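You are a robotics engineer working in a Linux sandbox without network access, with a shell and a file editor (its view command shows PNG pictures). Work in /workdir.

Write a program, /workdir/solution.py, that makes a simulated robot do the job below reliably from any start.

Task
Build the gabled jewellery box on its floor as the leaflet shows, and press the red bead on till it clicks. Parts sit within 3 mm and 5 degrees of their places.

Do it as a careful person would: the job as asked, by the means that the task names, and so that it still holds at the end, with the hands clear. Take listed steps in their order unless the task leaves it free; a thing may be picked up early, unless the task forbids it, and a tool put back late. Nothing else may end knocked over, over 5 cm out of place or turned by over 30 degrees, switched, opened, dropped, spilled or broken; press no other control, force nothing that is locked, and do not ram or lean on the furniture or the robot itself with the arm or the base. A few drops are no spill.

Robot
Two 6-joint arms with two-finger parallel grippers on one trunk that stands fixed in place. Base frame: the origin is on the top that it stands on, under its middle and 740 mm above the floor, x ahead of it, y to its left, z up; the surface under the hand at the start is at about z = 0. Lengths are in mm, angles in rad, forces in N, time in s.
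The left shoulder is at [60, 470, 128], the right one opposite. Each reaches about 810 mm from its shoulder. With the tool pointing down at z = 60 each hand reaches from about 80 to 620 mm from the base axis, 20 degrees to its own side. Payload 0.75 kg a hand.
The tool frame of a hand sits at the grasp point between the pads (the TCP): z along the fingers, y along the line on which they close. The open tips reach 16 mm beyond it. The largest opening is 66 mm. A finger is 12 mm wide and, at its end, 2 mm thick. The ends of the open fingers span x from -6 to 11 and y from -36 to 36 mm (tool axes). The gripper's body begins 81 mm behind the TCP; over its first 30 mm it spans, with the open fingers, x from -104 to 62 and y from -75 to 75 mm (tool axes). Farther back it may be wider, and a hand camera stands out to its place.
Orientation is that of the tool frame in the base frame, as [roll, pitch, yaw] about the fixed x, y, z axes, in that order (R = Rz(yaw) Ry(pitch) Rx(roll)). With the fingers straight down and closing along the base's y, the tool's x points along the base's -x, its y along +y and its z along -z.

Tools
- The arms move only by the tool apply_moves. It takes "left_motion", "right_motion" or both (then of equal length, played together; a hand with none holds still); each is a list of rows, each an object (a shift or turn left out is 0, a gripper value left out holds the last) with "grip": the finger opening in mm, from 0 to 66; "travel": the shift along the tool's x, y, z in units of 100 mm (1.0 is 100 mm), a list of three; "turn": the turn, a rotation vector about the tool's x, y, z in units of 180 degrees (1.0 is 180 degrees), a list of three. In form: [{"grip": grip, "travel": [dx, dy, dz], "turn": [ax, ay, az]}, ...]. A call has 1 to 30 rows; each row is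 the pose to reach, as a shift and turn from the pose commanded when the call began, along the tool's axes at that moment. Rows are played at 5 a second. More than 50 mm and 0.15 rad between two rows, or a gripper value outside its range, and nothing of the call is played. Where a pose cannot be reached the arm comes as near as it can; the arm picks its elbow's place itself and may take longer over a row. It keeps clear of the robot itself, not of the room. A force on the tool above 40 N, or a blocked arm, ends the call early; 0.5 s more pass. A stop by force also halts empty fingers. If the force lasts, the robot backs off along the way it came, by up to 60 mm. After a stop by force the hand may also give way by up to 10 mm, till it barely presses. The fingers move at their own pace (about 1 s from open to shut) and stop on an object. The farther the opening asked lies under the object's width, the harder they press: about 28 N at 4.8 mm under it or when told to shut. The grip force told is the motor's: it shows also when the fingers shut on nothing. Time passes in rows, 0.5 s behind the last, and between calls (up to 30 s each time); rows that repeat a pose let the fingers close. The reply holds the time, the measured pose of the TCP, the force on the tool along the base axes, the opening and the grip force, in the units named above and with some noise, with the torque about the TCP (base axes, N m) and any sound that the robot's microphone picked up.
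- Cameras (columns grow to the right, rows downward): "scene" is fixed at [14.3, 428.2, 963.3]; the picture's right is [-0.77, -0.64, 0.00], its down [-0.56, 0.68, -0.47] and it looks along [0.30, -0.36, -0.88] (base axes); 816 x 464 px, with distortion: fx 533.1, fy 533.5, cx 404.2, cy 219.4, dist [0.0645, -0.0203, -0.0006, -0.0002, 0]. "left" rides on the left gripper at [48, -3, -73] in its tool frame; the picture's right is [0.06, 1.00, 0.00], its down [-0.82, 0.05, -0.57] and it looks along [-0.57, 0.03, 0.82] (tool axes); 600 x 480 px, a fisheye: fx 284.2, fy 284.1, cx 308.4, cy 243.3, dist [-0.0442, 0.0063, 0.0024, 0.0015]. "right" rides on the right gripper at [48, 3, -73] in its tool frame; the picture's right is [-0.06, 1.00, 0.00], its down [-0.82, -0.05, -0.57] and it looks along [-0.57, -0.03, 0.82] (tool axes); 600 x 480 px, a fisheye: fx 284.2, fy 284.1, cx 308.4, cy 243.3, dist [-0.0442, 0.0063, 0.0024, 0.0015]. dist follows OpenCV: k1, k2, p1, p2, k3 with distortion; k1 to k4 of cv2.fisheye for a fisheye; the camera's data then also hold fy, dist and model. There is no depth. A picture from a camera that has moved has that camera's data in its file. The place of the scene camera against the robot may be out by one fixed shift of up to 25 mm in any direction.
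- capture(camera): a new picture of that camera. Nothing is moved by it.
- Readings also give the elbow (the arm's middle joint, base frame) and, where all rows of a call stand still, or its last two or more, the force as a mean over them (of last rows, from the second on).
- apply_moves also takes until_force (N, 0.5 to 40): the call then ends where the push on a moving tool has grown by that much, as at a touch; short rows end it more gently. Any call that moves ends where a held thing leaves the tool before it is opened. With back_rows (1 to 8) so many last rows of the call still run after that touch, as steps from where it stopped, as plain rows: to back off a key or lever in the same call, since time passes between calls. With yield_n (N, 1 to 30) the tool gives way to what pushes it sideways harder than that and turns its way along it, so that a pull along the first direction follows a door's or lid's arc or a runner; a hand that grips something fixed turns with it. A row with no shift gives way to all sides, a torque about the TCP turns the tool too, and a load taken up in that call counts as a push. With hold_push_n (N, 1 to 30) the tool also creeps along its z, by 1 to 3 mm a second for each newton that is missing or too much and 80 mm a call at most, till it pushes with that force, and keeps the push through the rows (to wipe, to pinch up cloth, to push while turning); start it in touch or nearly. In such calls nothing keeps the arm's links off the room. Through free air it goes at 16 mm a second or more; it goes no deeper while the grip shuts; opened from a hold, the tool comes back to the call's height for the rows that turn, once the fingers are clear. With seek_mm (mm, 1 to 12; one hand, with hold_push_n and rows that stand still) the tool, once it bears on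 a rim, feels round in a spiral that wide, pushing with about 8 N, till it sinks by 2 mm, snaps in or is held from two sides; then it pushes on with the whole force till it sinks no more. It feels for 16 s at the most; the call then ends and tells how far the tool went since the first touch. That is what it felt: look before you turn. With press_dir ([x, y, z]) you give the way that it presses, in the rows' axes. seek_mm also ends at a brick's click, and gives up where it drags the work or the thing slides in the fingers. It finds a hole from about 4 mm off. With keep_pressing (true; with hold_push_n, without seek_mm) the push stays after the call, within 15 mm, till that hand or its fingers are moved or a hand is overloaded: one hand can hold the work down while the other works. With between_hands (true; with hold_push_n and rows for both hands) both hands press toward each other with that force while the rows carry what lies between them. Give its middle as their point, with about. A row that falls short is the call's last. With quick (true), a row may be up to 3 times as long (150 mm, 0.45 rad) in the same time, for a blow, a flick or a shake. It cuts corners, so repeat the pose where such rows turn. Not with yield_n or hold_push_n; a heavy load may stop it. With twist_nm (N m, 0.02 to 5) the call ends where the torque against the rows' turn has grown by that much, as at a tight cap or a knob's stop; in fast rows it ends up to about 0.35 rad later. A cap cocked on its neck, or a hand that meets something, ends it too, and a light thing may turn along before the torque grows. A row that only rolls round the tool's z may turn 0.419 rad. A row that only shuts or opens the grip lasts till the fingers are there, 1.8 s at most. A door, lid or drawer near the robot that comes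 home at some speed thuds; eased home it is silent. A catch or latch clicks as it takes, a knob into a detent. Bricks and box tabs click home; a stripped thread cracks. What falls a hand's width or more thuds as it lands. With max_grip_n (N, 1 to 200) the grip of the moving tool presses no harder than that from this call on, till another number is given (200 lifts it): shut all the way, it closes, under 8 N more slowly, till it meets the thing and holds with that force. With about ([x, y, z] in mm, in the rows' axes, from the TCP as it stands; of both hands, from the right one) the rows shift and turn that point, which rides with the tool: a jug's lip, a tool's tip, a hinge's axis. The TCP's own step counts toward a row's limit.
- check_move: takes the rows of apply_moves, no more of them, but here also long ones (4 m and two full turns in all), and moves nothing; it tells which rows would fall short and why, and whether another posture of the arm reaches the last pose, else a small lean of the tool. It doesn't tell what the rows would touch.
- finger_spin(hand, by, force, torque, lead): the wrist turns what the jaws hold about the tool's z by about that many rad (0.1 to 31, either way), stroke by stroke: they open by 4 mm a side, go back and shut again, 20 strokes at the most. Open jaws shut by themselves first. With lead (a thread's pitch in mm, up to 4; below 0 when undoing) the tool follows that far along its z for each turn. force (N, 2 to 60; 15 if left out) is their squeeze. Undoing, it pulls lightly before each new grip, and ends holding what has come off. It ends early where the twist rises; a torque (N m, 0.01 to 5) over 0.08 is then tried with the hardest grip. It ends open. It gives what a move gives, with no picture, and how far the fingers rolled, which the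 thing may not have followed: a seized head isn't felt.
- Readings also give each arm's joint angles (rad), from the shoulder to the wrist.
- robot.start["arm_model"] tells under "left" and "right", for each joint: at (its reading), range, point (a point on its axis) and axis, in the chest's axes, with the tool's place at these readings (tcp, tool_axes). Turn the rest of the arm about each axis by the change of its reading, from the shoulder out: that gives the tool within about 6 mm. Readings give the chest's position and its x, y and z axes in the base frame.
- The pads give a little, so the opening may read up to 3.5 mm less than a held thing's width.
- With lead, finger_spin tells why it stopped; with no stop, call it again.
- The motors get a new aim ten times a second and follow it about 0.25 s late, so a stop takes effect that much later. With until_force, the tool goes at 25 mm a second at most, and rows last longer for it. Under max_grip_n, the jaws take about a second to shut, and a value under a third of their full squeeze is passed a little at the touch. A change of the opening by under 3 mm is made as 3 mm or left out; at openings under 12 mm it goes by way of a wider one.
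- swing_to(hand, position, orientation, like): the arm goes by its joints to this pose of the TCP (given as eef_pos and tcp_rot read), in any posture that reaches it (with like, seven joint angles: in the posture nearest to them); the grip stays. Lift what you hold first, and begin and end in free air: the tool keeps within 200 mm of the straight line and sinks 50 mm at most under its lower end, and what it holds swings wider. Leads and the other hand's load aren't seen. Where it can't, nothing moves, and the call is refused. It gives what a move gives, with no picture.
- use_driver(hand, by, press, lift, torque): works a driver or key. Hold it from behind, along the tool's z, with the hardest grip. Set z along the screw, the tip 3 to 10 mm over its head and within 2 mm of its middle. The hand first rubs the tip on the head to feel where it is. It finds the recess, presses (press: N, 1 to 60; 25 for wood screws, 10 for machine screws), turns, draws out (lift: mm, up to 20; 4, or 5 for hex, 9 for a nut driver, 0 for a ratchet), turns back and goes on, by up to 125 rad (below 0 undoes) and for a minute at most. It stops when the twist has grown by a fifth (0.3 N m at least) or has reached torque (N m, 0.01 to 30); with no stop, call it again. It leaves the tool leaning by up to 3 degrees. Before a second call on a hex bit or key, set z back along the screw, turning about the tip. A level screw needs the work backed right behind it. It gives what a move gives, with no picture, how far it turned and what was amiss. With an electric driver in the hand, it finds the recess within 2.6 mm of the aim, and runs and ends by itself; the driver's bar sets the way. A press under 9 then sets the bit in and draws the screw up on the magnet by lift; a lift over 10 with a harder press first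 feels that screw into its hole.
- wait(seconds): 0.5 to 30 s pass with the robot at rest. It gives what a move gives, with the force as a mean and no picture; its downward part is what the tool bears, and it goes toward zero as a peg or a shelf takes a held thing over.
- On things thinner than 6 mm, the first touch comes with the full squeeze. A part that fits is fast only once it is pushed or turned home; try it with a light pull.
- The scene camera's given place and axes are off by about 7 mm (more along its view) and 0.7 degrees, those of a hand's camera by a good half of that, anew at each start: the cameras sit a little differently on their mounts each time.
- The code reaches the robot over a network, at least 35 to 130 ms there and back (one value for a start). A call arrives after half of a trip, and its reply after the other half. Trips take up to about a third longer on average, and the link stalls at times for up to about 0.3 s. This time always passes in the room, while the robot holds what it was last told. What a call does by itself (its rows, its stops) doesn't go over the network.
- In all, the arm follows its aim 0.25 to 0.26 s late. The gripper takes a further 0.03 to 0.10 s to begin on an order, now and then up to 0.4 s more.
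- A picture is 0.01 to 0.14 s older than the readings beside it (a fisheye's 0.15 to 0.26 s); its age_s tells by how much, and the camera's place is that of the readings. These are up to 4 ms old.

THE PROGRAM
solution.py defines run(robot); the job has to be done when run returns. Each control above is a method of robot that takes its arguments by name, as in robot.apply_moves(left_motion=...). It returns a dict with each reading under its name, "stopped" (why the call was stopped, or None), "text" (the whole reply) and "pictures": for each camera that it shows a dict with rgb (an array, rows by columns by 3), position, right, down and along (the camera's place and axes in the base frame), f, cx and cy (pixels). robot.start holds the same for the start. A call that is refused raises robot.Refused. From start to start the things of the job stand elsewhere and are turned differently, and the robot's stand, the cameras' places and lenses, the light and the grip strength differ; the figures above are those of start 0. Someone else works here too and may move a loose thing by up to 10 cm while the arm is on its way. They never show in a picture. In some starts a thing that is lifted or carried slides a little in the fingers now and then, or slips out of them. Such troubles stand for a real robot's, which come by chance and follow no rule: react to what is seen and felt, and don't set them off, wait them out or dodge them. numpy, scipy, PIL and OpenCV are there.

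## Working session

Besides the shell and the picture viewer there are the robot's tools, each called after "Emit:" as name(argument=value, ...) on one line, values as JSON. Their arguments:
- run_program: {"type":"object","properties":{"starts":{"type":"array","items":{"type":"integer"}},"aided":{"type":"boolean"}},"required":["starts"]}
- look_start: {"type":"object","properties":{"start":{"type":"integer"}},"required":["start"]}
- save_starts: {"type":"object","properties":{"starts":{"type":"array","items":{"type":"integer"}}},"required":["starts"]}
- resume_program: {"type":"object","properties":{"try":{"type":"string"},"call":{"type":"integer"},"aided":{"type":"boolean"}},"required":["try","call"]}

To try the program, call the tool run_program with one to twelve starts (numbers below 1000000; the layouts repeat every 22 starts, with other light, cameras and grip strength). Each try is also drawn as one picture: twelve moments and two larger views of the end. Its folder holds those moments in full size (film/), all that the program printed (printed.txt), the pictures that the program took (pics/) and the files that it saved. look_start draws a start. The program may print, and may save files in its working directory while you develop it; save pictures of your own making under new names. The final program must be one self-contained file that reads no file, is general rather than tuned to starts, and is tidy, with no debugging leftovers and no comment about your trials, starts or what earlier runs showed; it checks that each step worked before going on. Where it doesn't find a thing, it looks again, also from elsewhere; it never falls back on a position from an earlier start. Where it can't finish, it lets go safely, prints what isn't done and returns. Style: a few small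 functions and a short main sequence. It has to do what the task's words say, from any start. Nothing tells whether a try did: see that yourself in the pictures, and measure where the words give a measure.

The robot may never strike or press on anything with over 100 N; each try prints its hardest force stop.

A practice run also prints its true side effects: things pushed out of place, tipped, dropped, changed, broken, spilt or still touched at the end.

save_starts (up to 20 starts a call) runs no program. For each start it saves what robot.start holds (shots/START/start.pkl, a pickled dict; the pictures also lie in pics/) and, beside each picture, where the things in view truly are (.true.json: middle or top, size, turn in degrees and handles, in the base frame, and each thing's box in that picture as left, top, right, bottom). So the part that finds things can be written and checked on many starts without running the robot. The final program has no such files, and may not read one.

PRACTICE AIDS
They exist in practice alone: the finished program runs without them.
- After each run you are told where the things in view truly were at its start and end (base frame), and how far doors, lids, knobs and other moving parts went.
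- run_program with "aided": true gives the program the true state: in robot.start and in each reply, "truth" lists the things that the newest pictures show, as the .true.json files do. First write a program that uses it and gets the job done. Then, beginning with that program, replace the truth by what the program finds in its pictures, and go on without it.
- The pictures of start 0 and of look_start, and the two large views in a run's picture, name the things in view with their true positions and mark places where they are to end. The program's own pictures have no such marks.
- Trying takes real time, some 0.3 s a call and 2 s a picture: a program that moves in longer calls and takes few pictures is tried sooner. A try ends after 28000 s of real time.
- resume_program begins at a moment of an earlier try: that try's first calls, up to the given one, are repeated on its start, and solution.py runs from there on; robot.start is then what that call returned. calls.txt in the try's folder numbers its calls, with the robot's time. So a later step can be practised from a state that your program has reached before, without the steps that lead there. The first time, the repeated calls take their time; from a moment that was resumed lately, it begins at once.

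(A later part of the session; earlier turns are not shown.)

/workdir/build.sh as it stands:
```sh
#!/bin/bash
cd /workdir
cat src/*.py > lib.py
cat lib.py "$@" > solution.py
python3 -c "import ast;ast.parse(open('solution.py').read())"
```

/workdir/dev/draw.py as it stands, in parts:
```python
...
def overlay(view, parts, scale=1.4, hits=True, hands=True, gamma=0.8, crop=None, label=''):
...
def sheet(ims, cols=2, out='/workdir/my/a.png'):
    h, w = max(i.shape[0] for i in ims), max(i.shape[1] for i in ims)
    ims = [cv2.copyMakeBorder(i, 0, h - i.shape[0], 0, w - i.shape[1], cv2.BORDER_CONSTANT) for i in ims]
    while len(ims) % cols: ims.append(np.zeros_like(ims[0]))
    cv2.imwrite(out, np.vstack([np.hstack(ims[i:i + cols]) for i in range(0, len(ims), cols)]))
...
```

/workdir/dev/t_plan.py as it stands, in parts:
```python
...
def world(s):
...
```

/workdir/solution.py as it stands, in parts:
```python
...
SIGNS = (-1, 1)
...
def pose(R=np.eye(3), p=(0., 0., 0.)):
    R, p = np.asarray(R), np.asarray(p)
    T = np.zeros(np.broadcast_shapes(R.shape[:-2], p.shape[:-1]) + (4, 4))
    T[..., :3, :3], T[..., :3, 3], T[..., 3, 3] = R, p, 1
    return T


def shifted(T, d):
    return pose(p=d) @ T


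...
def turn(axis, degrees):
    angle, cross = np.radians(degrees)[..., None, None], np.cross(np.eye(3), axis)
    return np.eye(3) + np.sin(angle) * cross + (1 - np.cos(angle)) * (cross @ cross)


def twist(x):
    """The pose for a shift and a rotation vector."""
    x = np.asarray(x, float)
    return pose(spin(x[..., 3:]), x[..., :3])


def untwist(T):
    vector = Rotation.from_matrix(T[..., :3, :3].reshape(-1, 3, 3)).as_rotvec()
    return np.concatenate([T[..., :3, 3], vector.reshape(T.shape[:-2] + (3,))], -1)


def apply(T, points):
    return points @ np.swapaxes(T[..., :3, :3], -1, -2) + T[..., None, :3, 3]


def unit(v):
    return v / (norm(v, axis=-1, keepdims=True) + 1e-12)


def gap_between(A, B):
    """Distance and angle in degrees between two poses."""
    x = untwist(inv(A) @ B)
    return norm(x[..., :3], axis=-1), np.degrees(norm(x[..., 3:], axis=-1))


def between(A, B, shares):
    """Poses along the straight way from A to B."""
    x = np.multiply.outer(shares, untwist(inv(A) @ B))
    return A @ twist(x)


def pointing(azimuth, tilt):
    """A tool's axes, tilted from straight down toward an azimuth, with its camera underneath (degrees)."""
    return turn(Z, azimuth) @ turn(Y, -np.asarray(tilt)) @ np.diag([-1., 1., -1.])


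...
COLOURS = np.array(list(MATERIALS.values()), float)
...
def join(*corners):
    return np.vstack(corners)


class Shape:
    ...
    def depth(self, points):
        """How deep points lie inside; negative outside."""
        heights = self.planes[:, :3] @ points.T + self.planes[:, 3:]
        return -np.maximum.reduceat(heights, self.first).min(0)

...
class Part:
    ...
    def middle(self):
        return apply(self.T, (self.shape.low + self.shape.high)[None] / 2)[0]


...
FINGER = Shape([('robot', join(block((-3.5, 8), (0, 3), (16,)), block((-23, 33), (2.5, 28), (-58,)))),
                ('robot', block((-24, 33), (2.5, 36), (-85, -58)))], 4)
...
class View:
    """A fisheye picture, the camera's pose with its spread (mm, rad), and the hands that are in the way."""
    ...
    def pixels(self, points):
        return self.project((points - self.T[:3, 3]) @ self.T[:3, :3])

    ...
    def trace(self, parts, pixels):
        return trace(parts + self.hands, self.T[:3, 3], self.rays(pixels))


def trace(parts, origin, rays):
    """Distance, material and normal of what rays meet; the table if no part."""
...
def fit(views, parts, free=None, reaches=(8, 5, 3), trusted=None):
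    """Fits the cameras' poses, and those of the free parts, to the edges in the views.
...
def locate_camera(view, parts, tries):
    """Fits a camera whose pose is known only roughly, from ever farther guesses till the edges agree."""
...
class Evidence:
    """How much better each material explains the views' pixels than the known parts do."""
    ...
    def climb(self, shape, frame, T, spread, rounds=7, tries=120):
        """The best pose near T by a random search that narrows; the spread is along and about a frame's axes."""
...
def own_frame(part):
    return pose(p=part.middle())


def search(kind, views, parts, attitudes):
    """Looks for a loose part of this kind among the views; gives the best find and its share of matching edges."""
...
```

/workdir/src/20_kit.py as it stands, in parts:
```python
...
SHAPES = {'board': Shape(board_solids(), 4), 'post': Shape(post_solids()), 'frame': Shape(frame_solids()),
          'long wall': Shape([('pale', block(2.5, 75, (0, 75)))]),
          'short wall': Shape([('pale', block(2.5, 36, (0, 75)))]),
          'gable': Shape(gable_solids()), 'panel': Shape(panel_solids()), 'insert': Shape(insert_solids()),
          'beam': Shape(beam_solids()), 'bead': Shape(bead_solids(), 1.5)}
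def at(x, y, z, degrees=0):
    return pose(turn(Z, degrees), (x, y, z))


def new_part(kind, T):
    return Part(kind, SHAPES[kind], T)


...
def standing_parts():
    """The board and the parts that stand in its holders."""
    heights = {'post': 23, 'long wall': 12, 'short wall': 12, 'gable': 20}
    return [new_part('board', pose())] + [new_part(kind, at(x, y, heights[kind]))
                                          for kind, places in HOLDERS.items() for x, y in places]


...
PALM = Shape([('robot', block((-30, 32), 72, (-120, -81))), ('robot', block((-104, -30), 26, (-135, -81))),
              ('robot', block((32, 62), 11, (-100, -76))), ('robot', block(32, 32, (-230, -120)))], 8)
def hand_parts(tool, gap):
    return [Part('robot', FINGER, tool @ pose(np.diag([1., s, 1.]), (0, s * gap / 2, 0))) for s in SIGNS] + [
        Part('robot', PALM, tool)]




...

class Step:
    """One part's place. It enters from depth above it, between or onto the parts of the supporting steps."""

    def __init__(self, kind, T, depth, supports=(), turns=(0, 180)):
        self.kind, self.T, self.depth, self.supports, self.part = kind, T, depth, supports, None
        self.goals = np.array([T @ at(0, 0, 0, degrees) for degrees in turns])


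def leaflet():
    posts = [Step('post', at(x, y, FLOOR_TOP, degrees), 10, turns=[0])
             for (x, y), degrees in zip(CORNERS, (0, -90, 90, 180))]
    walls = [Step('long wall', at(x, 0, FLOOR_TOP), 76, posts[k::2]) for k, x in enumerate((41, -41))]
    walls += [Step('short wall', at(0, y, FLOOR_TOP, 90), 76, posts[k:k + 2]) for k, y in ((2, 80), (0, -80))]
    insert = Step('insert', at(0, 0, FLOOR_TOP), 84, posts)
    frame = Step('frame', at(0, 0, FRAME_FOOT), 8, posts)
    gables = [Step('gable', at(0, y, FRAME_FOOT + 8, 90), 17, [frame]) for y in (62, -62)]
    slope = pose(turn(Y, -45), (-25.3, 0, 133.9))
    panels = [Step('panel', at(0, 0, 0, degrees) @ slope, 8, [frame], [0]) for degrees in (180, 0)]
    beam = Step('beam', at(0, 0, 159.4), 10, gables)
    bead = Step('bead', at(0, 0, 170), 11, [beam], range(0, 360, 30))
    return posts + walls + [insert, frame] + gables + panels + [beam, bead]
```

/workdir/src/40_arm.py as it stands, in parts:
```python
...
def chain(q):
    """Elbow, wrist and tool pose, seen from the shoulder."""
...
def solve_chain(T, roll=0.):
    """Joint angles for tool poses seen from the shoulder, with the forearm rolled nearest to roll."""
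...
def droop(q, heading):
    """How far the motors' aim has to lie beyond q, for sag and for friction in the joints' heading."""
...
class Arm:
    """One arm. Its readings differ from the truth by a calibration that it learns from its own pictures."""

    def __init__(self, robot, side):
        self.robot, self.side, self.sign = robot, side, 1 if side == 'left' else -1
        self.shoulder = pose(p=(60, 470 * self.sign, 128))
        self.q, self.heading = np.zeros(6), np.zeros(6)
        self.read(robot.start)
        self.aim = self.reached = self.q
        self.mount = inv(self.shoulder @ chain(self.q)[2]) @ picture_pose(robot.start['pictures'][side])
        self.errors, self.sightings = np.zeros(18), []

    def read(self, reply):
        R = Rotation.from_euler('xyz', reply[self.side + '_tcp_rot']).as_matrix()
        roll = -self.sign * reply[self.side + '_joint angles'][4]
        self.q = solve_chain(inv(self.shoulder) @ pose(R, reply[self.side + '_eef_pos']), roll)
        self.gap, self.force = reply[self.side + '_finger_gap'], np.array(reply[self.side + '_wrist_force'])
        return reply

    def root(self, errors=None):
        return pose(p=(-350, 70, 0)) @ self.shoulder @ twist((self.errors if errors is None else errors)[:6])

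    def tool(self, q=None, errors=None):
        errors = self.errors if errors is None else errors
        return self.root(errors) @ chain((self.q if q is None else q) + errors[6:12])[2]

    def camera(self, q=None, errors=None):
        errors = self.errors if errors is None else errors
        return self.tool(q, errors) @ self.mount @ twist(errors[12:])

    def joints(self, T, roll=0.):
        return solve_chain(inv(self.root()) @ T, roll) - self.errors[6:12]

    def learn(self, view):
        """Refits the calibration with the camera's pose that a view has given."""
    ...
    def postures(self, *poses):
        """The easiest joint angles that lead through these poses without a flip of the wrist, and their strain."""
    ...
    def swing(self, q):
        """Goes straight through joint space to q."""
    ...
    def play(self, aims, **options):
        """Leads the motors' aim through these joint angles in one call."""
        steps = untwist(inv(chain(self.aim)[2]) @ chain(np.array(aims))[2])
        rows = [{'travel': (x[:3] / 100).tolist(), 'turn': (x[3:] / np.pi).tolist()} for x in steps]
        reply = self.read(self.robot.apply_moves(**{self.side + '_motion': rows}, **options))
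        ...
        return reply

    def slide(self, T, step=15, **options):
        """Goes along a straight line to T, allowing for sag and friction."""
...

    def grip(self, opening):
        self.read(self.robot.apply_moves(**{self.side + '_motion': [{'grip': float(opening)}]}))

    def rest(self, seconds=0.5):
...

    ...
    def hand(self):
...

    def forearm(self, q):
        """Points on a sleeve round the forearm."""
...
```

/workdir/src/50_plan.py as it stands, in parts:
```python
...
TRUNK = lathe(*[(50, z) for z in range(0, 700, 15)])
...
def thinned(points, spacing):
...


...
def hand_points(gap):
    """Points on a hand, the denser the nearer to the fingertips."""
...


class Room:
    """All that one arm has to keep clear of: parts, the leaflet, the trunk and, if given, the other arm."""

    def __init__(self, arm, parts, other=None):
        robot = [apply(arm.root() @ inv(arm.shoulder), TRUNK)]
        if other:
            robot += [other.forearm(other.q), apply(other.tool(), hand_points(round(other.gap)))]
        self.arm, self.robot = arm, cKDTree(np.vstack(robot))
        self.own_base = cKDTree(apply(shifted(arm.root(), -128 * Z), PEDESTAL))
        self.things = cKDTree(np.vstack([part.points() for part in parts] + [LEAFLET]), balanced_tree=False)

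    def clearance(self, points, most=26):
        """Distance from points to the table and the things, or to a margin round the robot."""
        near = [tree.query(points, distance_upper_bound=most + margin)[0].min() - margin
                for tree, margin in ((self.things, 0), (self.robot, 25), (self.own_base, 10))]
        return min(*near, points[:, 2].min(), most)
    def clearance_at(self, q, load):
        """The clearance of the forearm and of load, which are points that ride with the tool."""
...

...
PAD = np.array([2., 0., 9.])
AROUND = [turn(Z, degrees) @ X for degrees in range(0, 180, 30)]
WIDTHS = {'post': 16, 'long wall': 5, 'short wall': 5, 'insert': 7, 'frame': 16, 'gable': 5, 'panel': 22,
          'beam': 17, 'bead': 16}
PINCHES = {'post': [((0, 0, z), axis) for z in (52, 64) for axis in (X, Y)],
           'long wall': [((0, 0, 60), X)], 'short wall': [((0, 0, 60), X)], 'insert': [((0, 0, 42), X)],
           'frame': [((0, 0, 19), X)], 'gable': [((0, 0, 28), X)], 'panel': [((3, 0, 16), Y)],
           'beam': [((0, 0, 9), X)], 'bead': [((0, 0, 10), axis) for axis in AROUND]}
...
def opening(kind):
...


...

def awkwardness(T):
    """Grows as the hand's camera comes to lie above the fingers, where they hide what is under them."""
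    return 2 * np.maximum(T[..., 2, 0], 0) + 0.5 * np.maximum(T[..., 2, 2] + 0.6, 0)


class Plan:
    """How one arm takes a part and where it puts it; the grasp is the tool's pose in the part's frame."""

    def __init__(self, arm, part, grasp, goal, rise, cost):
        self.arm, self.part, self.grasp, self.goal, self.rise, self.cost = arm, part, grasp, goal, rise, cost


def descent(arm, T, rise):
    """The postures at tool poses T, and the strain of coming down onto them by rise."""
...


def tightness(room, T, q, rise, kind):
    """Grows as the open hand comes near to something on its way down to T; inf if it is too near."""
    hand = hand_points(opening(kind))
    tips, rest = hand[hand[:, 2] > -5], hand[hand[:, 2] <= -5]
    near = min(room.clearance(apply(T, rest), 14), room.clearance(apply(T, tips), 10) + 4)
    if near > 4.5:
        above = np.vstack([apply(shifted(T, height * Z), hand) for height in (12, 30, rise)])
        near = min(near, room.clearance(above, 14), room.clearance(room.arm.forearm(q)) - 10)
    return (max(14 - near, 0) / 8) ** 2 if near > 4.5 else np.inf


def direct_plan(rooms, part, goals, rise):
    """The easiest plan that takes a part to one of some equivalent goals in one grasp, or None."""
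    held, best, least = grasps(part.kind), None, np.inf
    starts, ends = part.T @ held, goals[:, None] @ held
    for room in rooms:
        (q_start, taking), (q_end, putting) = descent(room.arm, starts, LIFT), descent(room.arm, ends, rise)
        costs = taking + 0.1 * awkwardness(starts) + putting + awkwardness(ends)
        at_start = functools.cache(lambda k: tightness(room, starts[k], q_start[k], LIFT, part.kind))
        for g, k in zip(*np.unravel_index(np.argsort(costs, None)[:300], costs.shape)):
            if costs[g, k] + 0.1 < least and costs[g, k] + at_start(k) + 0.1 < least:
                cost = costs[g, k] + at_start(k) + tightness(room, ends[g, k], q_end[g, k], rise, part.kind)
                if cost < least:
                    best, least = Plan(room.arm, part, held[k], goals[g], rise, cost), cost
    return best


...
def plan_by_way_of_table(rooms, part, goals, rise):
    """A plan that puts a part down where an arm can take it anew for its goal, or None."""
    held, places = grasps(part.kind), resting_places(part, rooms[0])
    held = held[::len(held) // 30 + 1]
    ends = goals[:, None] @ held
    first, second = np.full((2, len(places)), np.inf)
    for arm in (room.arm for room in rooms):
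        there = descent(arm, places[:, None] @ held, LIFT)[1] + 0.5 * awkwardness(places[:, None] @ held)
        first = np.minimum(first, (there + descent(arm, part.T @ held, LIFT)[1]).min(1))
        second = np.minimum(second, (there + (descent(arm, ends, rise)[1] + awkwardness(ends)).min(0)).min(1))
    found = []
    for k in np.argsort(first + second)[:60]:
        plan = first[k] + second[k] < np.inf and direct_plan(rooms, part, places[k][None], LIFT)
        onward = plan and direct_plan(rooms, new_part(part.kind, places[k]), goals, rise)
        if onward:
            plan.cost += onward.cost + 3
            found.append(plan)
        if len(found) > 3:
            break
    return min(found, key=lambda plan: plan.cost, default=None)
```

```bash
cd /workdir && python3 - <<'E'
s=open('src/50_plan.py').read()
i,j=s.index("WIDTHS = {"),s.index("def awkwardness")
s=s[:i]+'''PINCHES = {'post': [((0, 0, z), axis, 16) for z in (52, 64) for axis in (X, Y)],
           'long wall': [((0, 0, 60), X, 5)], 'short wall': [((0, 0, 60), X, 5)], 'insert': [((0, 0, 42), X, 7)],
           'frame': [((0, 0, 19), X, 16)], 'gable': [((0, 0, 28), X, 5)], 'panel': [((3, 0, 16), Y, 22)],
           'beam': [((0, 0, 9), X, 17)] + [((0, 0, 20), axis, 5) for axis in AROUND],
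           'bead': [((0, 0, 10), axis, 16) for axis in AROUND]}
LIFT, SLACK = 45., 12


@functools.cache
def grasps(kind):
    """Poses of the tool, in a part's frame, in which the pads pinch it and the hand clears it; and their widths."""
    found = []
    for (point, axis, width), s in itertools.product(PINCHES[kind], SIGNS):
        upright = np.c_[np.cross(s * axis, -Z), s * axis, -Z]
        found += [(T, width) for T in pose(upright @ turn(Y, np.arange(-120, 121, 5)), point) @ pose(p=-PAD)
                  if SHAPES[kind].depth(apply(T, hand_points(width + 3))).max() < -1]
    return [np.array(column) for column in zip(*found)]


'''+s[j:]
s=s.replace('''    def __init__(self, arm, part, grasp, goal, rise, cost):
        self.arm, self.part, self.grasp, self.goal, self.rise, self.cost = arm, part, grasp, goal, rise, cost''','''    def __init__(self, arm, part, grasp, width, goal, cost):
        self.arm, self.part, self.grasp, self.width, self.goal, self.cost = arm, part, grasp, width, goal, cost''')
s=s.replace("def tightness(room, T, q, rise, kind):","def tightness(room, T, q, rise, width):").replace("hand_points(opening(kind))","hand_points(width + SLACK)")
s=s.replace("held, best, least = grasps(part.kind), None, np.inf","(held, widths), best, least = grasps(part.kind), None, np.inf")
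s=s.replace("costs = taking + 0.1 * awkwardness(starts) + putting + awkwardness(ends)","costs = taking + 0.1 * awkwardness(starts) + putting + awkwardness(ends) + 6 * (widths < widths.max())")
s=s.replace("LIFT, part.kind))","LIFT, widths[k]))").replace("rise, part.kind)\n","rise, widths[k])\n")
s=s.replace("Plan(room.arm, part, held[k], goals[g], rise, cost)","Plan(room.arm, part, held[k], widths[k], goals[g], cost)")
s=s.replace("held, places = grasps(part.kind), resting","held, places = grasps(part.kind)[0], resting").replace("held[::len(held) // 30 + 1]","held[::len(held) // 40 + 1]")
s+='''

# ---------------------------------------------------------------- choosing viewpoints

def viewpoints(arm, room, target, points, parts, beside=None):
    """Postures, best first, from which an arm's camera sees points near a target, and across the view beside."""
    azimuth, tilt, away = (a.ravel() for a in np.meshgrid(range(-180, 180, 10), range(5, 85, 10), (80, 120, 170, 240)))
    T = pose(pointing(azimuth, tilt), target) @ pose(p=-away[:, None] * Z)
    q, strain = arm.postures(T)
    eyes = (T @ arm.mount)[:, :3, 3]
    sight = unit(target - eyes)
    costs = 0.3 * strain + norm(target - eyes, axis=1) / 130 + 2 * (sight[:, 2] + 0.5) ** 2
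    if beside is not None:
        costs += 1.5 * (sight @ unit(target - beside)) ** 2
    found = []
    for k in np.argsort(costs)[:np.isfinite(costs).sum()]:
        if len(found) < 25 and room.clearance_at(q[k], hand_points(66)) > 25:
            hidden = trace(parts, eyes[k], unit(points - eyes[k]))[0] < norm(points - eyes[k], axis=1) - 2
            found.append((costs[k] + 3 * hidden.mean(), k))
    return [q[k] for _, k in sorted(found)]
'''
open('src/50_plan.py','w').write(s)

s=open('src/40_arm.py').read()
s=s.replace("        self.errors, self.sightings = np.zeros(18), []\n","        self.errors, self.sightings = np.zeros(18), []\n        self.load = self.grasp = None\n")
open('src/40_arm.py','w').write(s)

s=open('src/20_kit.py').read()
s=s.replace('''class Step:''','''SEATS = {'post': [(0, 0, 78)], 'frame': [(0, -62, 8), (0, 62, 8)], 'gable': [(0, 0, 57)], 'beam': [(0, 0, 21)]}


class Step:''')
s=s.replace('''for degrees in turns])

''','''for degrees in turns])

    def offset(self):
        """The level shift and turn by which the supports' seats lie off their places."""
        if not self.supports:
            return pose()
        seats = [(np.array(SEATS[step.kind], float), step) for step in self.supports]
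        wanted = np.vstack([apply(step.nearest_goal(), points) for points, step in seats]) @ [1, 1j, 0]
        found = np.vstack([apply(step.part.T, points) for points, step in seats]) @ [1, 1j, 0]
        angle = np.angle(np.vdot(wanted - wanted.mean(), found - found.mean()))
        shift = found.mean() - wanted.mean() * np.exp(1j * angle)
        return at(shift.real, shift.imag, 0, np.degrees(angle))

    def nearest_goal(self):
        return self.goals[gap_between(self.part.T, self.goals)[1].argmin()]

''',1)
open('src/20_kit.py','w').write(s)
E
cat > src/60_work.py <<'E'
# ---------------------------------------------------------------- the workshop

PARK = ((250, 480, 270), 0, 0)
SURVEY = [((280, 260, 270), -60, -15), ((280, 300, 200), 40, 0), ((310, 130, 200), -90, 15), ((230, 60, 210), -10, 25),
          ((370, 340, 190), -150, 5), ((370, 100, 190), -75, 45), ((210, 280, 190), 15, 35)]
LOOSE = ['frame', 'insert', 'panel', 'panel', 'beam', 'bead']
IN_HAND = (2, 0.7, 2, 0.02, 0.08, 0.02)
AT_REST = (4, 4, 1.5, 0.03, 0.03, 0.08)
IN_SEAT = (0.7, 0.7, 0.5, 0.015, 0.015, 0.04)
SURE = 0.4


class Trouble(Exception):
    """A part of the work did not go as planned."""


class Workshop:
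    """The two arms and what is known of the parts."""

    def __init__(self, robot):
        self.arms = [Arm(robot, 'left'), Arm(robot, 'right')]
        self.parts = standing_parts()
        self.fixed = self.parts[:1]

    def other(self, arm):
        return self.arms[arm is self.arms[0]]

    def without(self, part):
        return [each for each in self.parts if each is not part]

    # ------------------------------------------------------------ getting about

    def posture(self, arm, place, azimuth, tilt):
        """Joint angles for a pose that is given for the left arm in the robot's base frame."""
        T = pose(pointing(azimuth * arm.sign, tilt), np.multiply(place, (1, arm.sign, 1)))
        return solve_chain(inv(arm.shoulder) @ T)

    def route(self, arm, q):
        load = hand_points(round(arm.gap))
        if arm.load:
            load = np.vstack([load, apply(inv(arm.grasp), thinned(arm.load.shape.points, 8))])
        return Room(arm, self.without(arm.load), self.other(arm)).route(q, load)

    def travel(self, arm, q):
        route = self.route(arm, q)
        if route is None:
            raise Trouble(f'no clear way for the {arm.side} arm')
        for q in route:
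            arm.swing(q)

    def park(self, arm):
        q = self.posture(arm, *PARK)
        if np.abs(q - arm.q).max() > 0.1:
            self.travel(arm, q)

    # ------------------------------------------------------------ looking

    def look(self, *arms):
        reply = arms[0].rest()
        for arm in self.arms:
            arm.read(reply)
            if arm.load:
                arm.load.T = arm.tool() @ inv(arm.grasp)
        return [arm.look(self.other(arm)) for arm in arms]

    def calibrate(self):
        """Lets each arm look at the kit from all sides, and learn from it where its hand truly is."""
        views = []
        for arm in self.arms[::-1]:
            arm.swing(self.posture(arm, *PARK))
        for arm in self.arms:
            for stop in SURVEY:
                arm.swing(self.posture(arm, *stop))
                view, = self.look(arm)
                view.spread = np.repeat((60, 0.1) if len(arm.sightings) < 4 else (5, 0.02), 3)
                locate_camera(view, self.parts, 40 if len(arm.sightings) < 2 else 4)
                if view.match > SURE:
                    arm.learn(view)
                    view.expected, view.spread = view.T, np.repeat((0.3, 0.001), 3)
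                    views.append(view)
            arm.swing(self.posture(arm, *PARK))
            if len(arm.sightings) < 4:
                raise Trouble(f'the {arm.side} camera does not find the kit')
        return views

    def find_loose_parts(self, views):
        for kind in LOOSE:
            part, quality = search(kind, views, self.parts, [np.eye(3)])
            if quality > SURE:
                self.parts.append(part)

    def locate(self, part, views, frame, spread, supports=()):
        """Fits a part that lies near where it was thought to be; searches wider if that fails."""
        others = {each: (own_frame(each), IN_SEAT) for each in supports}
        expected = part.T
        quality = fit(views, self.parts, {part: (frame, spread), **others}, (12, 8, 5, 3), self.fixed)[0]
        if quality < SURE:
            part.T = Evidence(views, self.without(part)).climb(part.shape, frame, expected, 3 * np.array(spread))
            others = {each: (own_frame(each), IN_SEAT) for each in supports}
            free = {part: (part.T @ inv(expected) @ frame, spread), **others}
            quality = fit(views, self.parts, free, (8, 5, 3), self.fixed)[0]
        if quality < 0.6 * SURE:
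            part.T = expected
            raise Trouble(f'the {part.kind} is not where it was')
        return quality

    def measure(self, arm, supports, spread=IN_HAND):
        """Finds, with both cameras, how the part lies in the fingers and where its supports stand."""
        views = self.look(arm, self.other(arm))
        self.locate(arm.load, views, arm.tool() @ pose(p=PAD), spread, supports)
        arm.grasp = inv(arm.load.T) @ arm.tool()

    def watch(self, arm, part, T, supports):
        """Brings the other arm's camera to where it sees the part go in at pose T."""
        watcher, there = self.other(arm), new_part(part.kind, T)
        hands = hand_parts(T @ arm.grasp, arm.gap)
        points = np.vstack([thinned(each.points(), 12) for each in [there] + supports])
        target = there.middle() - 0.25 * np.ptp(there.points()[:, 2]) * Z
        room = Room(watcher, self.parts, arm, T @ arm.grasp)
        eye = (T @ arm.grasp @ arm.mount)[:3, 3]
        for q in viewpoints(watcher, room, target, points, self.without(part) + [there] + hands, eye):
            if self.route(watcher, q):
                return self.travel(watcher, q)
        raise Trouble('no place to watch from')

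    # ------------------------------------------------------------ handling

    def plan(self, step):
        """The easiest plan for a step, if need be one that first puts a part down for a new grasp."""
        parts = [part for part in self.parts if part.kind == step.kind and part not in self.fixed]
        for planner in (direct_plan, plan_by_way_of_table):
            plans = [planner([Room(arm, self.without(part)) for arm in self.arms], part, step.goals, step.depth + HOVER)
                     for part in parts]
            if any(plans):
                return min(filter(None, plans), key=lambda plan: plan.cost), planner is direct_plan
        raise Trouble(f'no {step.kind} within reach')

    def take(self, plan):
        arm, part = plan.arm, plan.part
        self.park(self.other(arm))
        arm.grip(plan.width + SLACK)
        self.travel(arm, descent(arm, shifted(part.T @ plan.grasp, LIFT * Z), -LIFT)[0])
        self.locate(part, self.look(arm), own_frame(part), AT_REST)
        T = part.T @ plan.grasp
        arm.slide(shifted(T, 14 * Z))
        arm.slide(T)
        arm.grip(0)
        if not plan.width - 4.5 < arm.gap < plan.width + 2:
            arm.grip(plan.width + SLACK)
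            arm.slide(shifted(T, LIFT * Z))
            raise Trouble(f'the fingers missed the {part.kind}')
        x = untwist(inv(T @ pose(p=PAD)) @ arm.tool() @ pose(p=PAD)) * [1, 0, 1, 0, 1, 0]
        arm.load, arm.grasp = part, plan.grasp @ pose(p=PAD) @ twist(x) @ pose(p=-PAD)
        arm.slide(shifted(arm.tool(), LIFT * Z))

    def release(self, plan, rise):
        arm = plan.arm
        arm.load.T, arm.load = arm.tool() @ inv(arm.grasp), None
        arm.grip(plan.width + SLACK)
        arm.slide(shifted(arm.tool(), rise * Z))

    def put_down(self, plan):
        arm = plan.arm
        self.travel(arm, descent(arm, shifted(plan.goal @ arm.grasp, LIFT * Z), -LIFT)[0])
        arm.slide(shifted(plan.goal @ arm.grasp, 12 * Z))
        arm.slide(shifted(plan.goal @ arm.grasp, -1 * Z))
        self.release(plan, LIFT)
        self.locate(plan.part, self.look(arm), own_frame(plan.part), AT_REST)

    def put_in(self, plan, step):
        arm, supports = plan.arm, [each.part for each in step.supports]

        def above(height):
            slant = glide_slant(arm, plan.goal) * max(height - 4, 0)
            return shifted(step.offset() @ plan.goal, (step.depth + height) * Z + slant)

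        def way(height):
            tip = np.array([[0, 0, arm.load.shape.low[2]]])
            return (apply(above(height), tip) - apply(arm.tool(arm.reached) @ inv(arm.grasp), tip))[0]

        self.travel(arm, descent(arm, shifted(above(HOVER) @ arm.grasp, 0 * Z), -step.depth - HOVER)[0])
        self.watch(arm, plan.part, above(4), supports)
        self.measure(arm, supports)
        arm.slide(above(16) @ arm.grasp)
        self.measure(arm, supports, STEADY)
        arm.shift(way(9))
        arm.shift(way(4))
        self.measure(arm, supports, STEADY)
        arm.shift(way(0), way(-3), way(-7))
        self.measure(arm, supports, STEADY)
        if way(-7)[2] < -4:
            arm.seek()
            self.measure(arm, supports, STEADY)
            if way(-7)[2] < -4:
                raise Trouble(f'the {step.kind} does not go in')
        arm.slide(above(-step.depth - 1) @ arm.grasp)
        self.release(plan, LIFT)

    def check(self, plan, step):
        views = self.look(plan.arm, self.other(plan.arm))
        step.part = plan.part
        self.locate(plan.part, views, own_frame(plan.part), (2, 2, 3, 0.03, 0.03, 0.05))
        distance, angle = gap_between(plan.part.T, plan.goal)
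        if distance > 2.4 or angle > 4:
            raise Trouble(f'the {step.kind} is not seated')
        self.fixed.append(plan.part)

    def install(self, step):
        plan, direct = self.plan(step)
        while not direct:
            self.take(plan)
            self.put_down(plan)
            plan, direct = self.plan(step)
        self.take(plan)
        self.put_in(plan, step)
        self.check(plan, step)


HOVER = 28.
STEADY = (1, 0.7, 1, 0.01, 0.02, 0.01)


def glide_slant(arm, goal):
    """Coming in on this slant keeps the big joints turning one way, so that their friction stays the same."""
    outward = unit((goal[:3, 3] - arm.root()[:3, 3]) * [1, 1, 0])
    return -0.3 * outward + 0.3 * arm.sign * np.cross(Z, outward)
E
python3 - <<'E'
s=open('/workdir/src/50_plan.py').read()
s=s.replace('''    """All that one arm has to keep clear of: parts, the leaflet, the trunk and, if given, the other arm."""

    def __init__(self, arm, parts, other=None):
        robot = [apply(arm.root() @ inv(arm.shoulder), TRUNK)]
        if other:
            robot += [other.forearm(other.q), apply(other.tool(), hand_points(round(other.gap)))]
''','''    """All that one arm has to keep clear of: parts, the leaflet, the trunk, and the other arm in some postures."""

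    def __init__(self, arm, parts, other=None, postures=()):
        robot = [apply(arm.root() @ inv(arm.shoulder), TRUNK)]
        for q in postures:
            robot += [other.forearm(q), apply(other.tool(q), hand_points(round(other.gap)))]
''')
open('/workdir/src/50_plan.py','w').write(s)
s=open('/workdir/src/60_work.py').read()
s=s.replace("return Room(arm, self.without(arm.load), self.other(arm)).route(q, load)","return Room(arm, self.without(arm.load), self.other(arm), [self.other(arm).q]).route(q, load)")
s=s.replace("room = Room(watcher, self.parts, arm, T @ arm.grasp)","room = Room(watcher, self.parts, arm, arm.joints(between(arm.tool(), lowest @ arm.grasp, [0, 0.5, 1]), arm.q[3]))")
s=s.replace("def watch(self, arm, part, T, supports):","def watch(self, arm, part, T, lowest, supports):").replace("self.watch(arm, plan.part, above(4), supports)","self.watch(arm, plan.part, above(4), plan.goal, supports)")
open('/workdir/src/60_work.py','w').write(s)
s=open('/workdir/src/40_arm.py').read()
s=s.replace('''    def grip(self, opening):''','''    def seek(self, radius=4, push=8):
        """Feels round on a rim till what the fingers hold sinks in."""
        reply = self.play([self.aim] * 2, hold_push_n=push, seek_mm=radius, press_dir=(-self.tool()[2, :3]).tolist())
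        self.aim = self.q + droop(self.q, self.heading)
        return reply

    def grip(self, opening):''')
open('/workdir/src/40_arm.py','w').write(s)
E
cat > dev/hook.py <<'E'


# ================================================================ development hooks
import pickle, time, os, sys, traceback
np.set_printoptions(precision=2, suppress=True, linewidth=220)
DEV = dict(n=0, t=0, k=0, log=[])
LOG = open('log.txt', 'w')
def say(*a):
    print('%4d %5.0f' % (DEV['n'], DEV['t']), *a, file=LOG, flush=True)
def fmt(x, d=1): return '[' + ' '.join('%.*f' % (d, v) for v in x) + ']'
def dpose(A, B):
    """B against A in world axes"""
    return fmt(B[:3, 3] - A[:3, 3]) + fmt(np.degrees(Rotation.from_matrix(B[:3, :3] @ A[:3, :3].T).as_rotvec()))
class Spy:
    def __init__(s, robot): s._r = robot; s.start = robot.start; s.Refused = robot.Refused
    def __getattr__(s, name):
        f = getattr(s._r, name)
        def call(**kw):
            try: r = f(**kw)
            except Exception as e:
                say('REFUSED', name, e); raise
            DEV['n'] += 1; DEV['t'] = r.get('t', DEV['t'])
            extra = [l for l in r['text'].split('\n') if not any(l.startswith(p) for p in ('t:', 'left_', 'right_', 'chest'))]
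            if name != 'capture' and (r['stopped'] or any(w in l for l in extra for w in ('reach', 'sound', 'heard', 'click', 'thud', 'left the', 'short', 'touch', 'slid', 'push'))): say('   >>', name, r['stopped'], ' | '.join(extra)[:400])
            if r.get('truth'): DEV['truth'] = r['truth']
            return r
        return call
def wrap(cls, name, after=None, before=None):
    f = getattr(cls, name)
    def g(*a, **k):
        b = before(*a, **k) if before else None
        r = f(*a, **k)
        if after: after(r, b, *a, **k)
        return r
    setattr(cls, name, g)
def keep(tag, views, parts):
    DEV['k'] += 1
    rec = dict(tag=tag, n=DEV['n'], parts=[(p.kind, p.T) for p in parts], views=[dict(rgb=cv2.imencode('.png', v.rgb.astype(np.uint8))[1], focus=v.focus, centre=v.centre, lens=v.lens, T=v.T, expected=v.expected, spread=v.spread, size=v.size, side=v.arm.side, q=v.q,
          hands=[(h.shape is PALM, h.T) for h in v.hands], edges={k: v.edges[k] for k in ('found', 'good', 'owner') if k in v.edges} if hasattr(v, 'edges') else {}) for v in views])
    return rec
_locate = Workshop.locate
def locate(self, part, views, frame, spread, supports=()):
    T0 = part.T; before = [(p.kind, p.T) for p in self.parts]; q = -1
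    try:
        q = _locate(self, part, views, frame, spread, supports); return q
    finally:
        rec = keep('locate', views, self.parts); rec.update(part=self.parts.index(part), before=before, frame=frame, spread=spread, supports=[self.parts.index(p) for p in supports], fixed=[self.parts.index(p) for p in self.fixed])
        pickle.dump(rec, open('v%03d.pkl' % DEV['k'], 'wb'))
        step = DEV.get('step'); G = step.goals[gap_between(part.T, step.goals)[1].argmin()] if step else part.T
        near = norm((G - part.T)[:2, 3]) < 40
        say('  v%03d %s q%.2f' % (DEV['k'], part.kind, q), 'moved', dpose(T0, part.T), ('OFF ' + dpose(step.offset() @ G, part.T)) if near else '', 'cams', ' '.join('%.2f/%.1f' % (v.match, gap_between(v.expected, v.T)[0]) for v in views))
Workshop.locate = locate
def _slid(r, b, arm, T, *a, **k): say('    slide', arm.side[0], 'miss', dpose(T, arm.tool()), 'F', fmt(arm.force, 0), 'gap %.1f' % arm.gap)
def _shifted(r, b, arm, *ways, **k): say('    shift', arm.side[0], fmt(ways[-1]), 'miss', dpose(shifted(b, ways[-1]), arm.tool()), 'F', fmt(arm.force, 0))
wrap(Arm, 'slide', _slid); wrap(Arm, 'shift', _shifted, lambda arm, *a, **k: arm.tool(arm.reached))
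wrap(Arm, 'grip', lambda r, b, arm, o: say('    grip', arm.side[0], o, 'gap %.1f' % arm.gap, 'moved', dpose(b, arm.tool())), lambda arm, o: arm.tool())
wrap(Arm, 'seek', lambda r, b, arm, *a, **k: say('    seek moved', dpose(b, arm.tool()), 'F', fmt(arm.force, 0)), lambda arm, *a, **k: arm.tool())
def _describe(T):
    z = T[:3, 2]; return 'az%.0f t%.0f' % (np.degrees(np.arctan2(z[1], z[0])), np.degrees(np.arccos(min(1, -z[2]))))
wrap(Workshop, 'take', None, lambda self, p: say('TAKE', p.part.kind, p.arm.side, fmt(p.part.T[:3, 3], 0), _describe(p.part.T @ p.grasp), '->', fmt(p.goal[:3, 3], 0), _describe(p.goal @ p.grasp), 'cost %.2f' % p.cost, 'cpu %.0f' % time.process_time()))
wrap(Workshop, 'watch', lambda r, b, self, arm, *a: say('  watch', fmt(self.other(arm).camera()[:3, 3], 0), _describe(self.other(arm).tool())))
def snapshot(shop, steps, k):
    ix = lambda p: None if p is None else shop.parts.index(p)
    pickle.dump(dict(n=DEV['n'], k=k, parts=[(p.kind, p.T) for p in shop.parts], fixed=[ix(p) for p in shop.fixed], steps=[ix(s.part) for s in steps],
                     arms=[{a: v for a, v in arm.__dict__.items() if a != 'robot'} for arm in shop.arms]), open('state%02d.pkl' % k, 'wb'))
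    say('STEP', k, steps[k].kind if k < len(steps) else 'end')
def restore(robot, path):
    s = pickle.load(open(path, 'rb')); shop = Workshop.__new__(Workshop); shop.arms = []
    for d in s['arms']:
        arm = Arm.__new__(Arm); arm.__dict__.update(d); arm.robot = robot; shop.arms.append(arm)
    shop.parts = [new_part(*p) for p in s['parts']]; shop.fixed = [shop.parts[i] for i in s['fixed']]
    steps = leaflet()
    for step, i in zip(steps, s['steps']): step.part = None if i is None else shop.parts[i]
    DEV['n'] = s['n']
    return shop, steps, s['k']
def run(robot):
    robot = Spy(robot); first = 0
    try:
        if RESUME: shop, steps, first = restore(robot, RESUME)
        else:
            shop, steps = Workshop(robot), leaflet()
            views = shop.calibrate(); say('calibrated', ['%.2f' % v.match for v in views], 'cpu %.0f' % time.process_time())
            pickle.dump(keep('survey', views, shop.parts), open('survey.pkl', 'wb'))
            if FIND: shop.find_loose_parts(views); say('found', [(p.kind, fmt(p.middle(), 0)) for p in shop.parts[11:]])
        for k in range(first, LAST):
            snapshot(shop, steps, k); DEV['step'] = steps[k]
            shop.install(steps[k])
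        snapshot(shop, steps, LAST)
        print('done', DEV['n'], DEV['t'])
    except Exception as e:
        say(traceback.format_exc()[-900:]); print('FAILED', DEV['n'], repr(e))
E
cat > dev/cfg.py <<'E'
RESUME, LAST, FIND = None, 8, True
E
cat > dev/mock.py <<'E'
"""kinematic mock with rendering: python3 mock.py START"""
import os, sys, pickle, importlib.util
sys.path.insert(0,'/workdir/dev'); os.makedirs('/tmp/mock',exist_ok=True); os.chdir('/tmp/mock')
from t_plan import *
class Mock:
    class Refused(Exception): pass
    def __init__(s, n):
        s.start=pickle.load(open(f'/workdir/shots/{n}/start.pkl','rb')); s.parts,arms,ox=world(n); s.t=0
        s.arms={a.side:a for a in arms}
        for a in arms: a.read(s.start); a.errors[6:12]=np.random.randn(6)*0.02; a.aim=a.q; a.gap=66
    def reply(s):
        r=dict(t=s.t,stopped=None,text='',pictures={})
        for k,a in s.arms.items():
            T=a.shoulder@chain(a.q)[2]; r[k+'_eef_pos']=T[:3,3]; r[k+'_tcp_rot']=Rotation.from_matrix(T[:3,:3]).as_euler('xyz'); r[k+'_finger_gap']=a.gap; r[k+'_wrist_force']=[0,0,0]
            r[k+'_joint angles']=np.insert(a.q*np.array([-a.sign,1,1,-a.sign,1,-a.sign]),2,0)
            if a.load: a.load.T=a.tool()@inv(a.grasp)
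        return r
    def to(s,a,aim):
        a.heading=np.clip(a.heading+(aim-a.aim)/0.01,-1,1); a.aim=aim; a.q=aim-droop(aim,a.heading)
    def wait(s,seconds): s.t+=seconds; return s.reply()
    def swing_to(s,hand,position,orientation,like):
        a=s.arms[hand]; s.t+=2; s.to(a,solve_chain(inv(a.shoulder)@pose(Rotation.from_euler('xyz',orientation).as_matrix(),position),-a.sign*like[4])); return s.reply()
    def apply_moves(s,**kw):
        for k,a in s.arms.items():
            T0=chain(a.aim)[2]; last=np.zeros(6)
            for row in kw.get(k+'_motion',[]):
                x=np.r_[np.array(row.get('travel',[0,0,0]))*100,np.array(row.get('turn',[0,0,0]))*np.pi]
                assert norm((x-last)[:3])<50 and norm((x-last)[3:])<0.15, 'row too long'
                last=x; s.to(a,solve_chain(T0@twist(x),a.aim[3])); s.t+=0.2
                if 'grip' in row:
                    a.gap=row['grip']; a.load=None
                    if a.gap<1:
                        line=apply(a.tool(),PAD+[0,0,3]+np.arange(-20,20,.25)[:,None]*Y)
                        for p in s.parts[1:]:
                            w=(p.shape.depth(apply(inv(p.T),line))>-0.5).nonzero()[0]
                            if len(w): a.gap=np.ptp(w)*.25-2; a.load=p; a.grasp=inv(p.T)@a.tool()
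        return s.reply()
    def capture(s,camera):
        a=s.arms[camera]; pic=dict(s.start['pictures'][camera]); v=View(pic,a.camera(),(1,1),[h for b in s.arms.values() for h in b.hand()])
        px=np.indices((480,600)).reshape(2,-1)[::-1].T.astype(float); d,k,n=v.trace(s.parts,px)
        pic['rgb']=cv2.GaussianBlur((COLOURS[k]*(0.5+0.5*np.clip(n[:,2:],0,1))).reshape(480,600,3),(0,0),0.8).astype(np.uint8)
        return dict(t=s.t,stopped=None,text='',pictures={camera:pic})
spec=importlib.util.spec_from_file_location('solution','/workdir/solution.py'); m=importlib.util.module_from_spec(spec); sys.modules['solution']=m; spec.loader.exec_module(m)
if len(sys.argv)>2: m.LAST=int(sys.argv[2])
m.run(Mock(int(sys.argv[1])))
E
./build.sh dev/cfg.py dev/hook.py && time timeout 550 python3 dev/mock.py 13 2; cat /tmp/mock/log.txt
```

```text
FAILED 55 Trouble('the fingers missed the post')
  46    43 calibrated ['0.81', '0.86', '0.83', '0.88', '0.85', '0.87', '0.83', '0.83', '0.91', '0.88', '0.91', '0.95', '0.82', '0.94'] cpu 35
  46    43 found [('frame', '[73 240 24]'), ('insert', '[77 -205 38]'), ('panel', '[-36 240 25]'), ('panel', '[-124 240 25]'), ('beam', '[-199 35 11]'), ('bead', '[-227 193 8]')]
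  46    43 STEP 0 post
  46    43 TAKE post left [-79 382 23] az-90 t60 -> [41 -80 28] az-90 t60 cost 0.10 cpu 124
  47    43     grip l 28 gap 28.0 moved [0.0 0.0 0.0][0.0 0.0 0.0]
  50    46   v002 post q0.94 moved [-0.1 -0.2 -0.0][-0.1 0.0 -0.1]  cams 0.91/0.1
  51    46     slide l miss [0.0 0.0 0.0][0.0 -0.0 -0.0] F [0 0 0] gap 28.0
  52    47     slide l miss [-0.0 -0.0 0.0][0.0 -0.0 -0.0] F [0 0 0] gap 28.0
  53    47     grip l 0 gap 10.8 moved [-0.0 0.0 -0.0][0.0 -0.0 -0.0]
  54    47     grip l 28 gap 28.0 moved [0.0 0.0 0.0][0.0 0.0 0.0]
  55    48     slide l miss [0.0 0.0 -0.0][-0.0 0.0 0.0] F [0 0 0] gap 28.0
  55    48 Traceback (most recent call last):
  File "/workdir/solution.py", line 1286, in run
    shop.install(steps[k])
    ~~~~~~~~~~~~^^^^^^^^^^
  File "/workdir/solution.py", line 1186, in install
    self.take(plan)
    ~~~~~~~~~^^^^^^
  File "/workdir/solution.py", line 1231, in g
    r = f(*a, **k)
  File "/workdir/solution.py", line 1123, in take
    raise Trouble(f'the fingers missed the {part.kind}')
solution.Trouble: the fingers missed the post

real	1m12.434s
user	2m1.895s
sys	0m4.735s
```

```bash
cd /workdir && sed -i 's/w=(p.shape.depth(apply(inv(p.T),line))>-0.5).nonzero()\[0\]/w=np.any([p.shape.depth(apply(inv(p.T),line+e*a.tool()[:3,0]+f*a.tool()[:3,2]))>0 for e in(-5,0,5) for f in (0,-5)],0).nonzero()[0]/' dev/mock.py && echo "RESUME, LAST, FIND = None, 8, False" > dev/cfg.py && ./build.sh dev/cfg.py dev/hook.py && export OMP_NUM_THREADS=1 && time timeout 550 python3 dev/mock.py 13 8; grep -v "slide\|grip" /tmp/mock/log.txt | cut -c1-200 | head -70
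```

```text
FAILED 81 Trouble('the post is not seated')
  46    43 calibrated ['0.81', '0.87', '0.81', '0.89', '0.84', '0.85', '0.85', '0.76', '0.90', '0.85', '0.89', '0.94', '0.80', '0.93'] cpu 18
  46    43 STEP 0 post
  46    43 TAKE post left [-79 382 23] az-90 t65 -> [41 -80 28] az-90 t65 cost 0.11 cpu 19
  51    48   v002 post q0.59 moved [-0.1 -0.6 -0.1][-0.1 0.0 0.0]  cams 0.66/0.1
  59    57   watch [-142 -109 127] az10 t55
  62    58   v003 post q0.81 moved [0.1 0.7 0.1][0.2 -0.0 -0.1] OFF [3.2 10.4 38.1][0.2 -0.0 -0.1] cams 0.75/0.1 0.85/0.1
  66    59   v004 post q0.84 moved [-0.0 -0.0 0.0][-0.0 0.0 -0.0] OFF [1.5 4.8 26.0][-0.0 0.0 -0.0] cams 0.77/0.1 0.85/0.1
  67    59     shift l [-0.9 -2.8 -7.0] miss [-0.1 0.1 -0.1][0.0 -0.0 -0.0] F [0 0 0]
  68    59     shift l [-0.6 -2.2 -4.9] miss [-0.0 0.1 -0.0][0.0 -0.0 -0.0] F [0 0 0]
  71    59   v005 post q0.85 moved [0.0 0.0 0.0][-0.0 -0.0 0.0] OFF [-0.0 0.1 14.0][0.0 -0.0 -0.0] cams 0.78/0.1 0.84/0.1
  72    60     shift l [0.0 -0.1 -11.0] miss [0.6 -0.9 2.8][-0.2 -0.2 -0.0] F [0 0 0]
  75    61   v006 post q0.83 moved [0.0 -0.0 -0.0][-0.1 0.0 -0.0] OFF [0.8 -1.1 5.8][-0.3 -0.2 -0.1] cams 0.77/0.1 0.83/0.1
  81    62   v007 post q0.78 moved [-0.0 0.1 -0.0][0.1 0.0 0.2] OFF [1.1 -1.4 2.1][-0.3 -0.2 0.2] cams 0.69/0.1 0.83/0.1
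  81    62 Traceback (most recent call last):
  File "/workdir/solution.py", line 1286, in run
    shop.install(steps[k])
    ~~~~~~~~~~~~^^^^^^^^^^
  File "/workdir/solution.py", line 1188, in install
    self.check(plan, step)
    ~~~~~~~~~~^^^^^^^^^^^^
  File "/workdir/solution.py", line 1177, in check
    raise Trouble(f'the {step.kind} is not seated')
solution.Trouble: the post is not seated

real	0m31.545s
user	0m27.336s
sys	0m4.187s
```

```bash
cd /workdir && sed -i 's/above(-step.depth - 1)/above(-step.depth - 2)/' src/60_work.py && ./build.sh dev/cfg.py dev/hook.py
cat > dev/see.py <<'E'
from draw import *
import os
def load(path):
    rec=pickle.load(open(path,'rb')); parts=[new_part(*p) for p in rec['parts']]; views=[]
    for d in rec['views']:
        v=View.__new__(View); v.__dict__.update(d); v.rgb=cv2.imdecode(d['rgb'],1).astype(np.float32); v.hands=[Part('robot',PALM if h else FINGER,T) for h,T in d['hands']]; views.append(v)
    return rec,parts,views
def folder(r): return r if os.path.isdir(r) else sorted(glob.glob(f'/workdir/runs/{r}*'))[0]
if __name__=='__main__':
    o=dict(a.split('=') for a in sys.argv[2:] if '=' in a); ims=[]; R=float(o.get('r',110)); S=float(o.get('s',2))
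    for n in [a for a in sys.argv[2:] if '=' not in a]:
        rec,parts,views=load(folder(sys.argv[1])+'/v%03d.pkl'%int(n)); p=parts[rec['part']]
        for k,v in enumerate(views):
            if 'v' in o and k!=int(o['v']): continue
            c=v.pixels(apply(p.T,np.array([[0,0,float(o['z'])]])) if 'z' in o else p.middle()[None])[0]
            raw='raw' in o
            ims.append(overlay(v,[] if raw else parts,scale=S,hits='hits' in o,hands='hands' in o,crop=(c,R) if R else None,label=f'{n} {v.side}',gamma=float(o.get('g',0.7))))
    sheet(ims,int(o.get('c',2)))
E
```

```text
(no output)
```

Emit:
run_program(starts=[13])

```text
start 13: the program ran to its end; ended at 106 s after 79 calls; force stops 0; side effects: jewel post is still touched; picture: runs/016_start13/film.png
truly, at the start (base frame, mm): grooved post middle [434.0, 312.0, 60.0], turned -90.0 degrees; grooved post middle [376.0, 312.0, 60.0], turned -90.0 degrees; grooved post middle [318.0, 312.0, 60.0], turned -90.0 degrees; grooved post middle [260.0, 312.0, 60.0], turned -90.0 degrees; long wall middle [264.0, -275.0, 50.0], turned -90.0 degrees; short wall middle [264.0, -422.0, 50.0], turned -90.0 degrees; long wall middle [206.0, -275.0, 50.0], turned -90.0 degrees; short wall middle [206.0, -422.0, 50.0], turned -90.0 degrees; ring insert middle [416.0, -275.0, 38.0], turned -90.0 degrees; eaves frame middle [412.0, 170.0, 24.0], turned -90.0 degrees; pointed gable middle [334.0, -422.0, 45.0], turned -90.0 degrees; pointed gable middle [409.0, -422.0, 45.0], turned -90.0 degrees; roof panel middle [303.0, 170.0, 25.0], turned -90.0 degrees; roof panel middle [215.0, 170.0, 25.0], turned -90.0 degrees; ridge beam middle [140.0, -35.0, 11.0], turned 76.0 degrees; ridge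 bead middle [112.0, 123.0, 8.0], turned -144.0 degrees
truly, at the end (base frame, mm): grooved post middle [434.0, 312.0, 60.0], turned -90.0 degrees; grooved post middle [376.0, 312.0, 60.0], turned -90.0 degrees; grooved post middle [318.0, 312.0, 60.0], turned -90.0 degrees; grooved post middle [382.0, -154.0, 75.0], turned -89.0 degrees; long wall middle [264.0, -275.0, 50.0], turned -90.0 degrees; short wall middle [264.0, -422.0, 50.0], turned -90.0 degrees; long wall middle [206.0, -275.0, 50.0], turned -90.0 degrees; short wall middle [206.0, -422.0, 50.0], turned -90.0 degrees; ring insert middle [416.0, -275.0, 38.0], turned -90.0 degrees; eaves frame middle [412.0, 170.0, 24.0], turned -90.0 degrees; pointed gable middle [334.0, -422.0, 45.0], turned -90.0 degrees; pointed gable middle [409.0, -422.0, 45.0], turned -90.0 degrees; roof panel middle [303.0, 170.0, 25.0], turned -90.0 degrees; roof panel middle [215.0, 170.0, 25.0], turned -90.0 degrees; ridge bead middle [112.0, 123.0, 8.0], turned -144.0 degrees; jewellery box floor middle [339.0, -70.0, 20.0], turned -90.0 degrees
FAILED 79 Trouble('the post does not go in')
```

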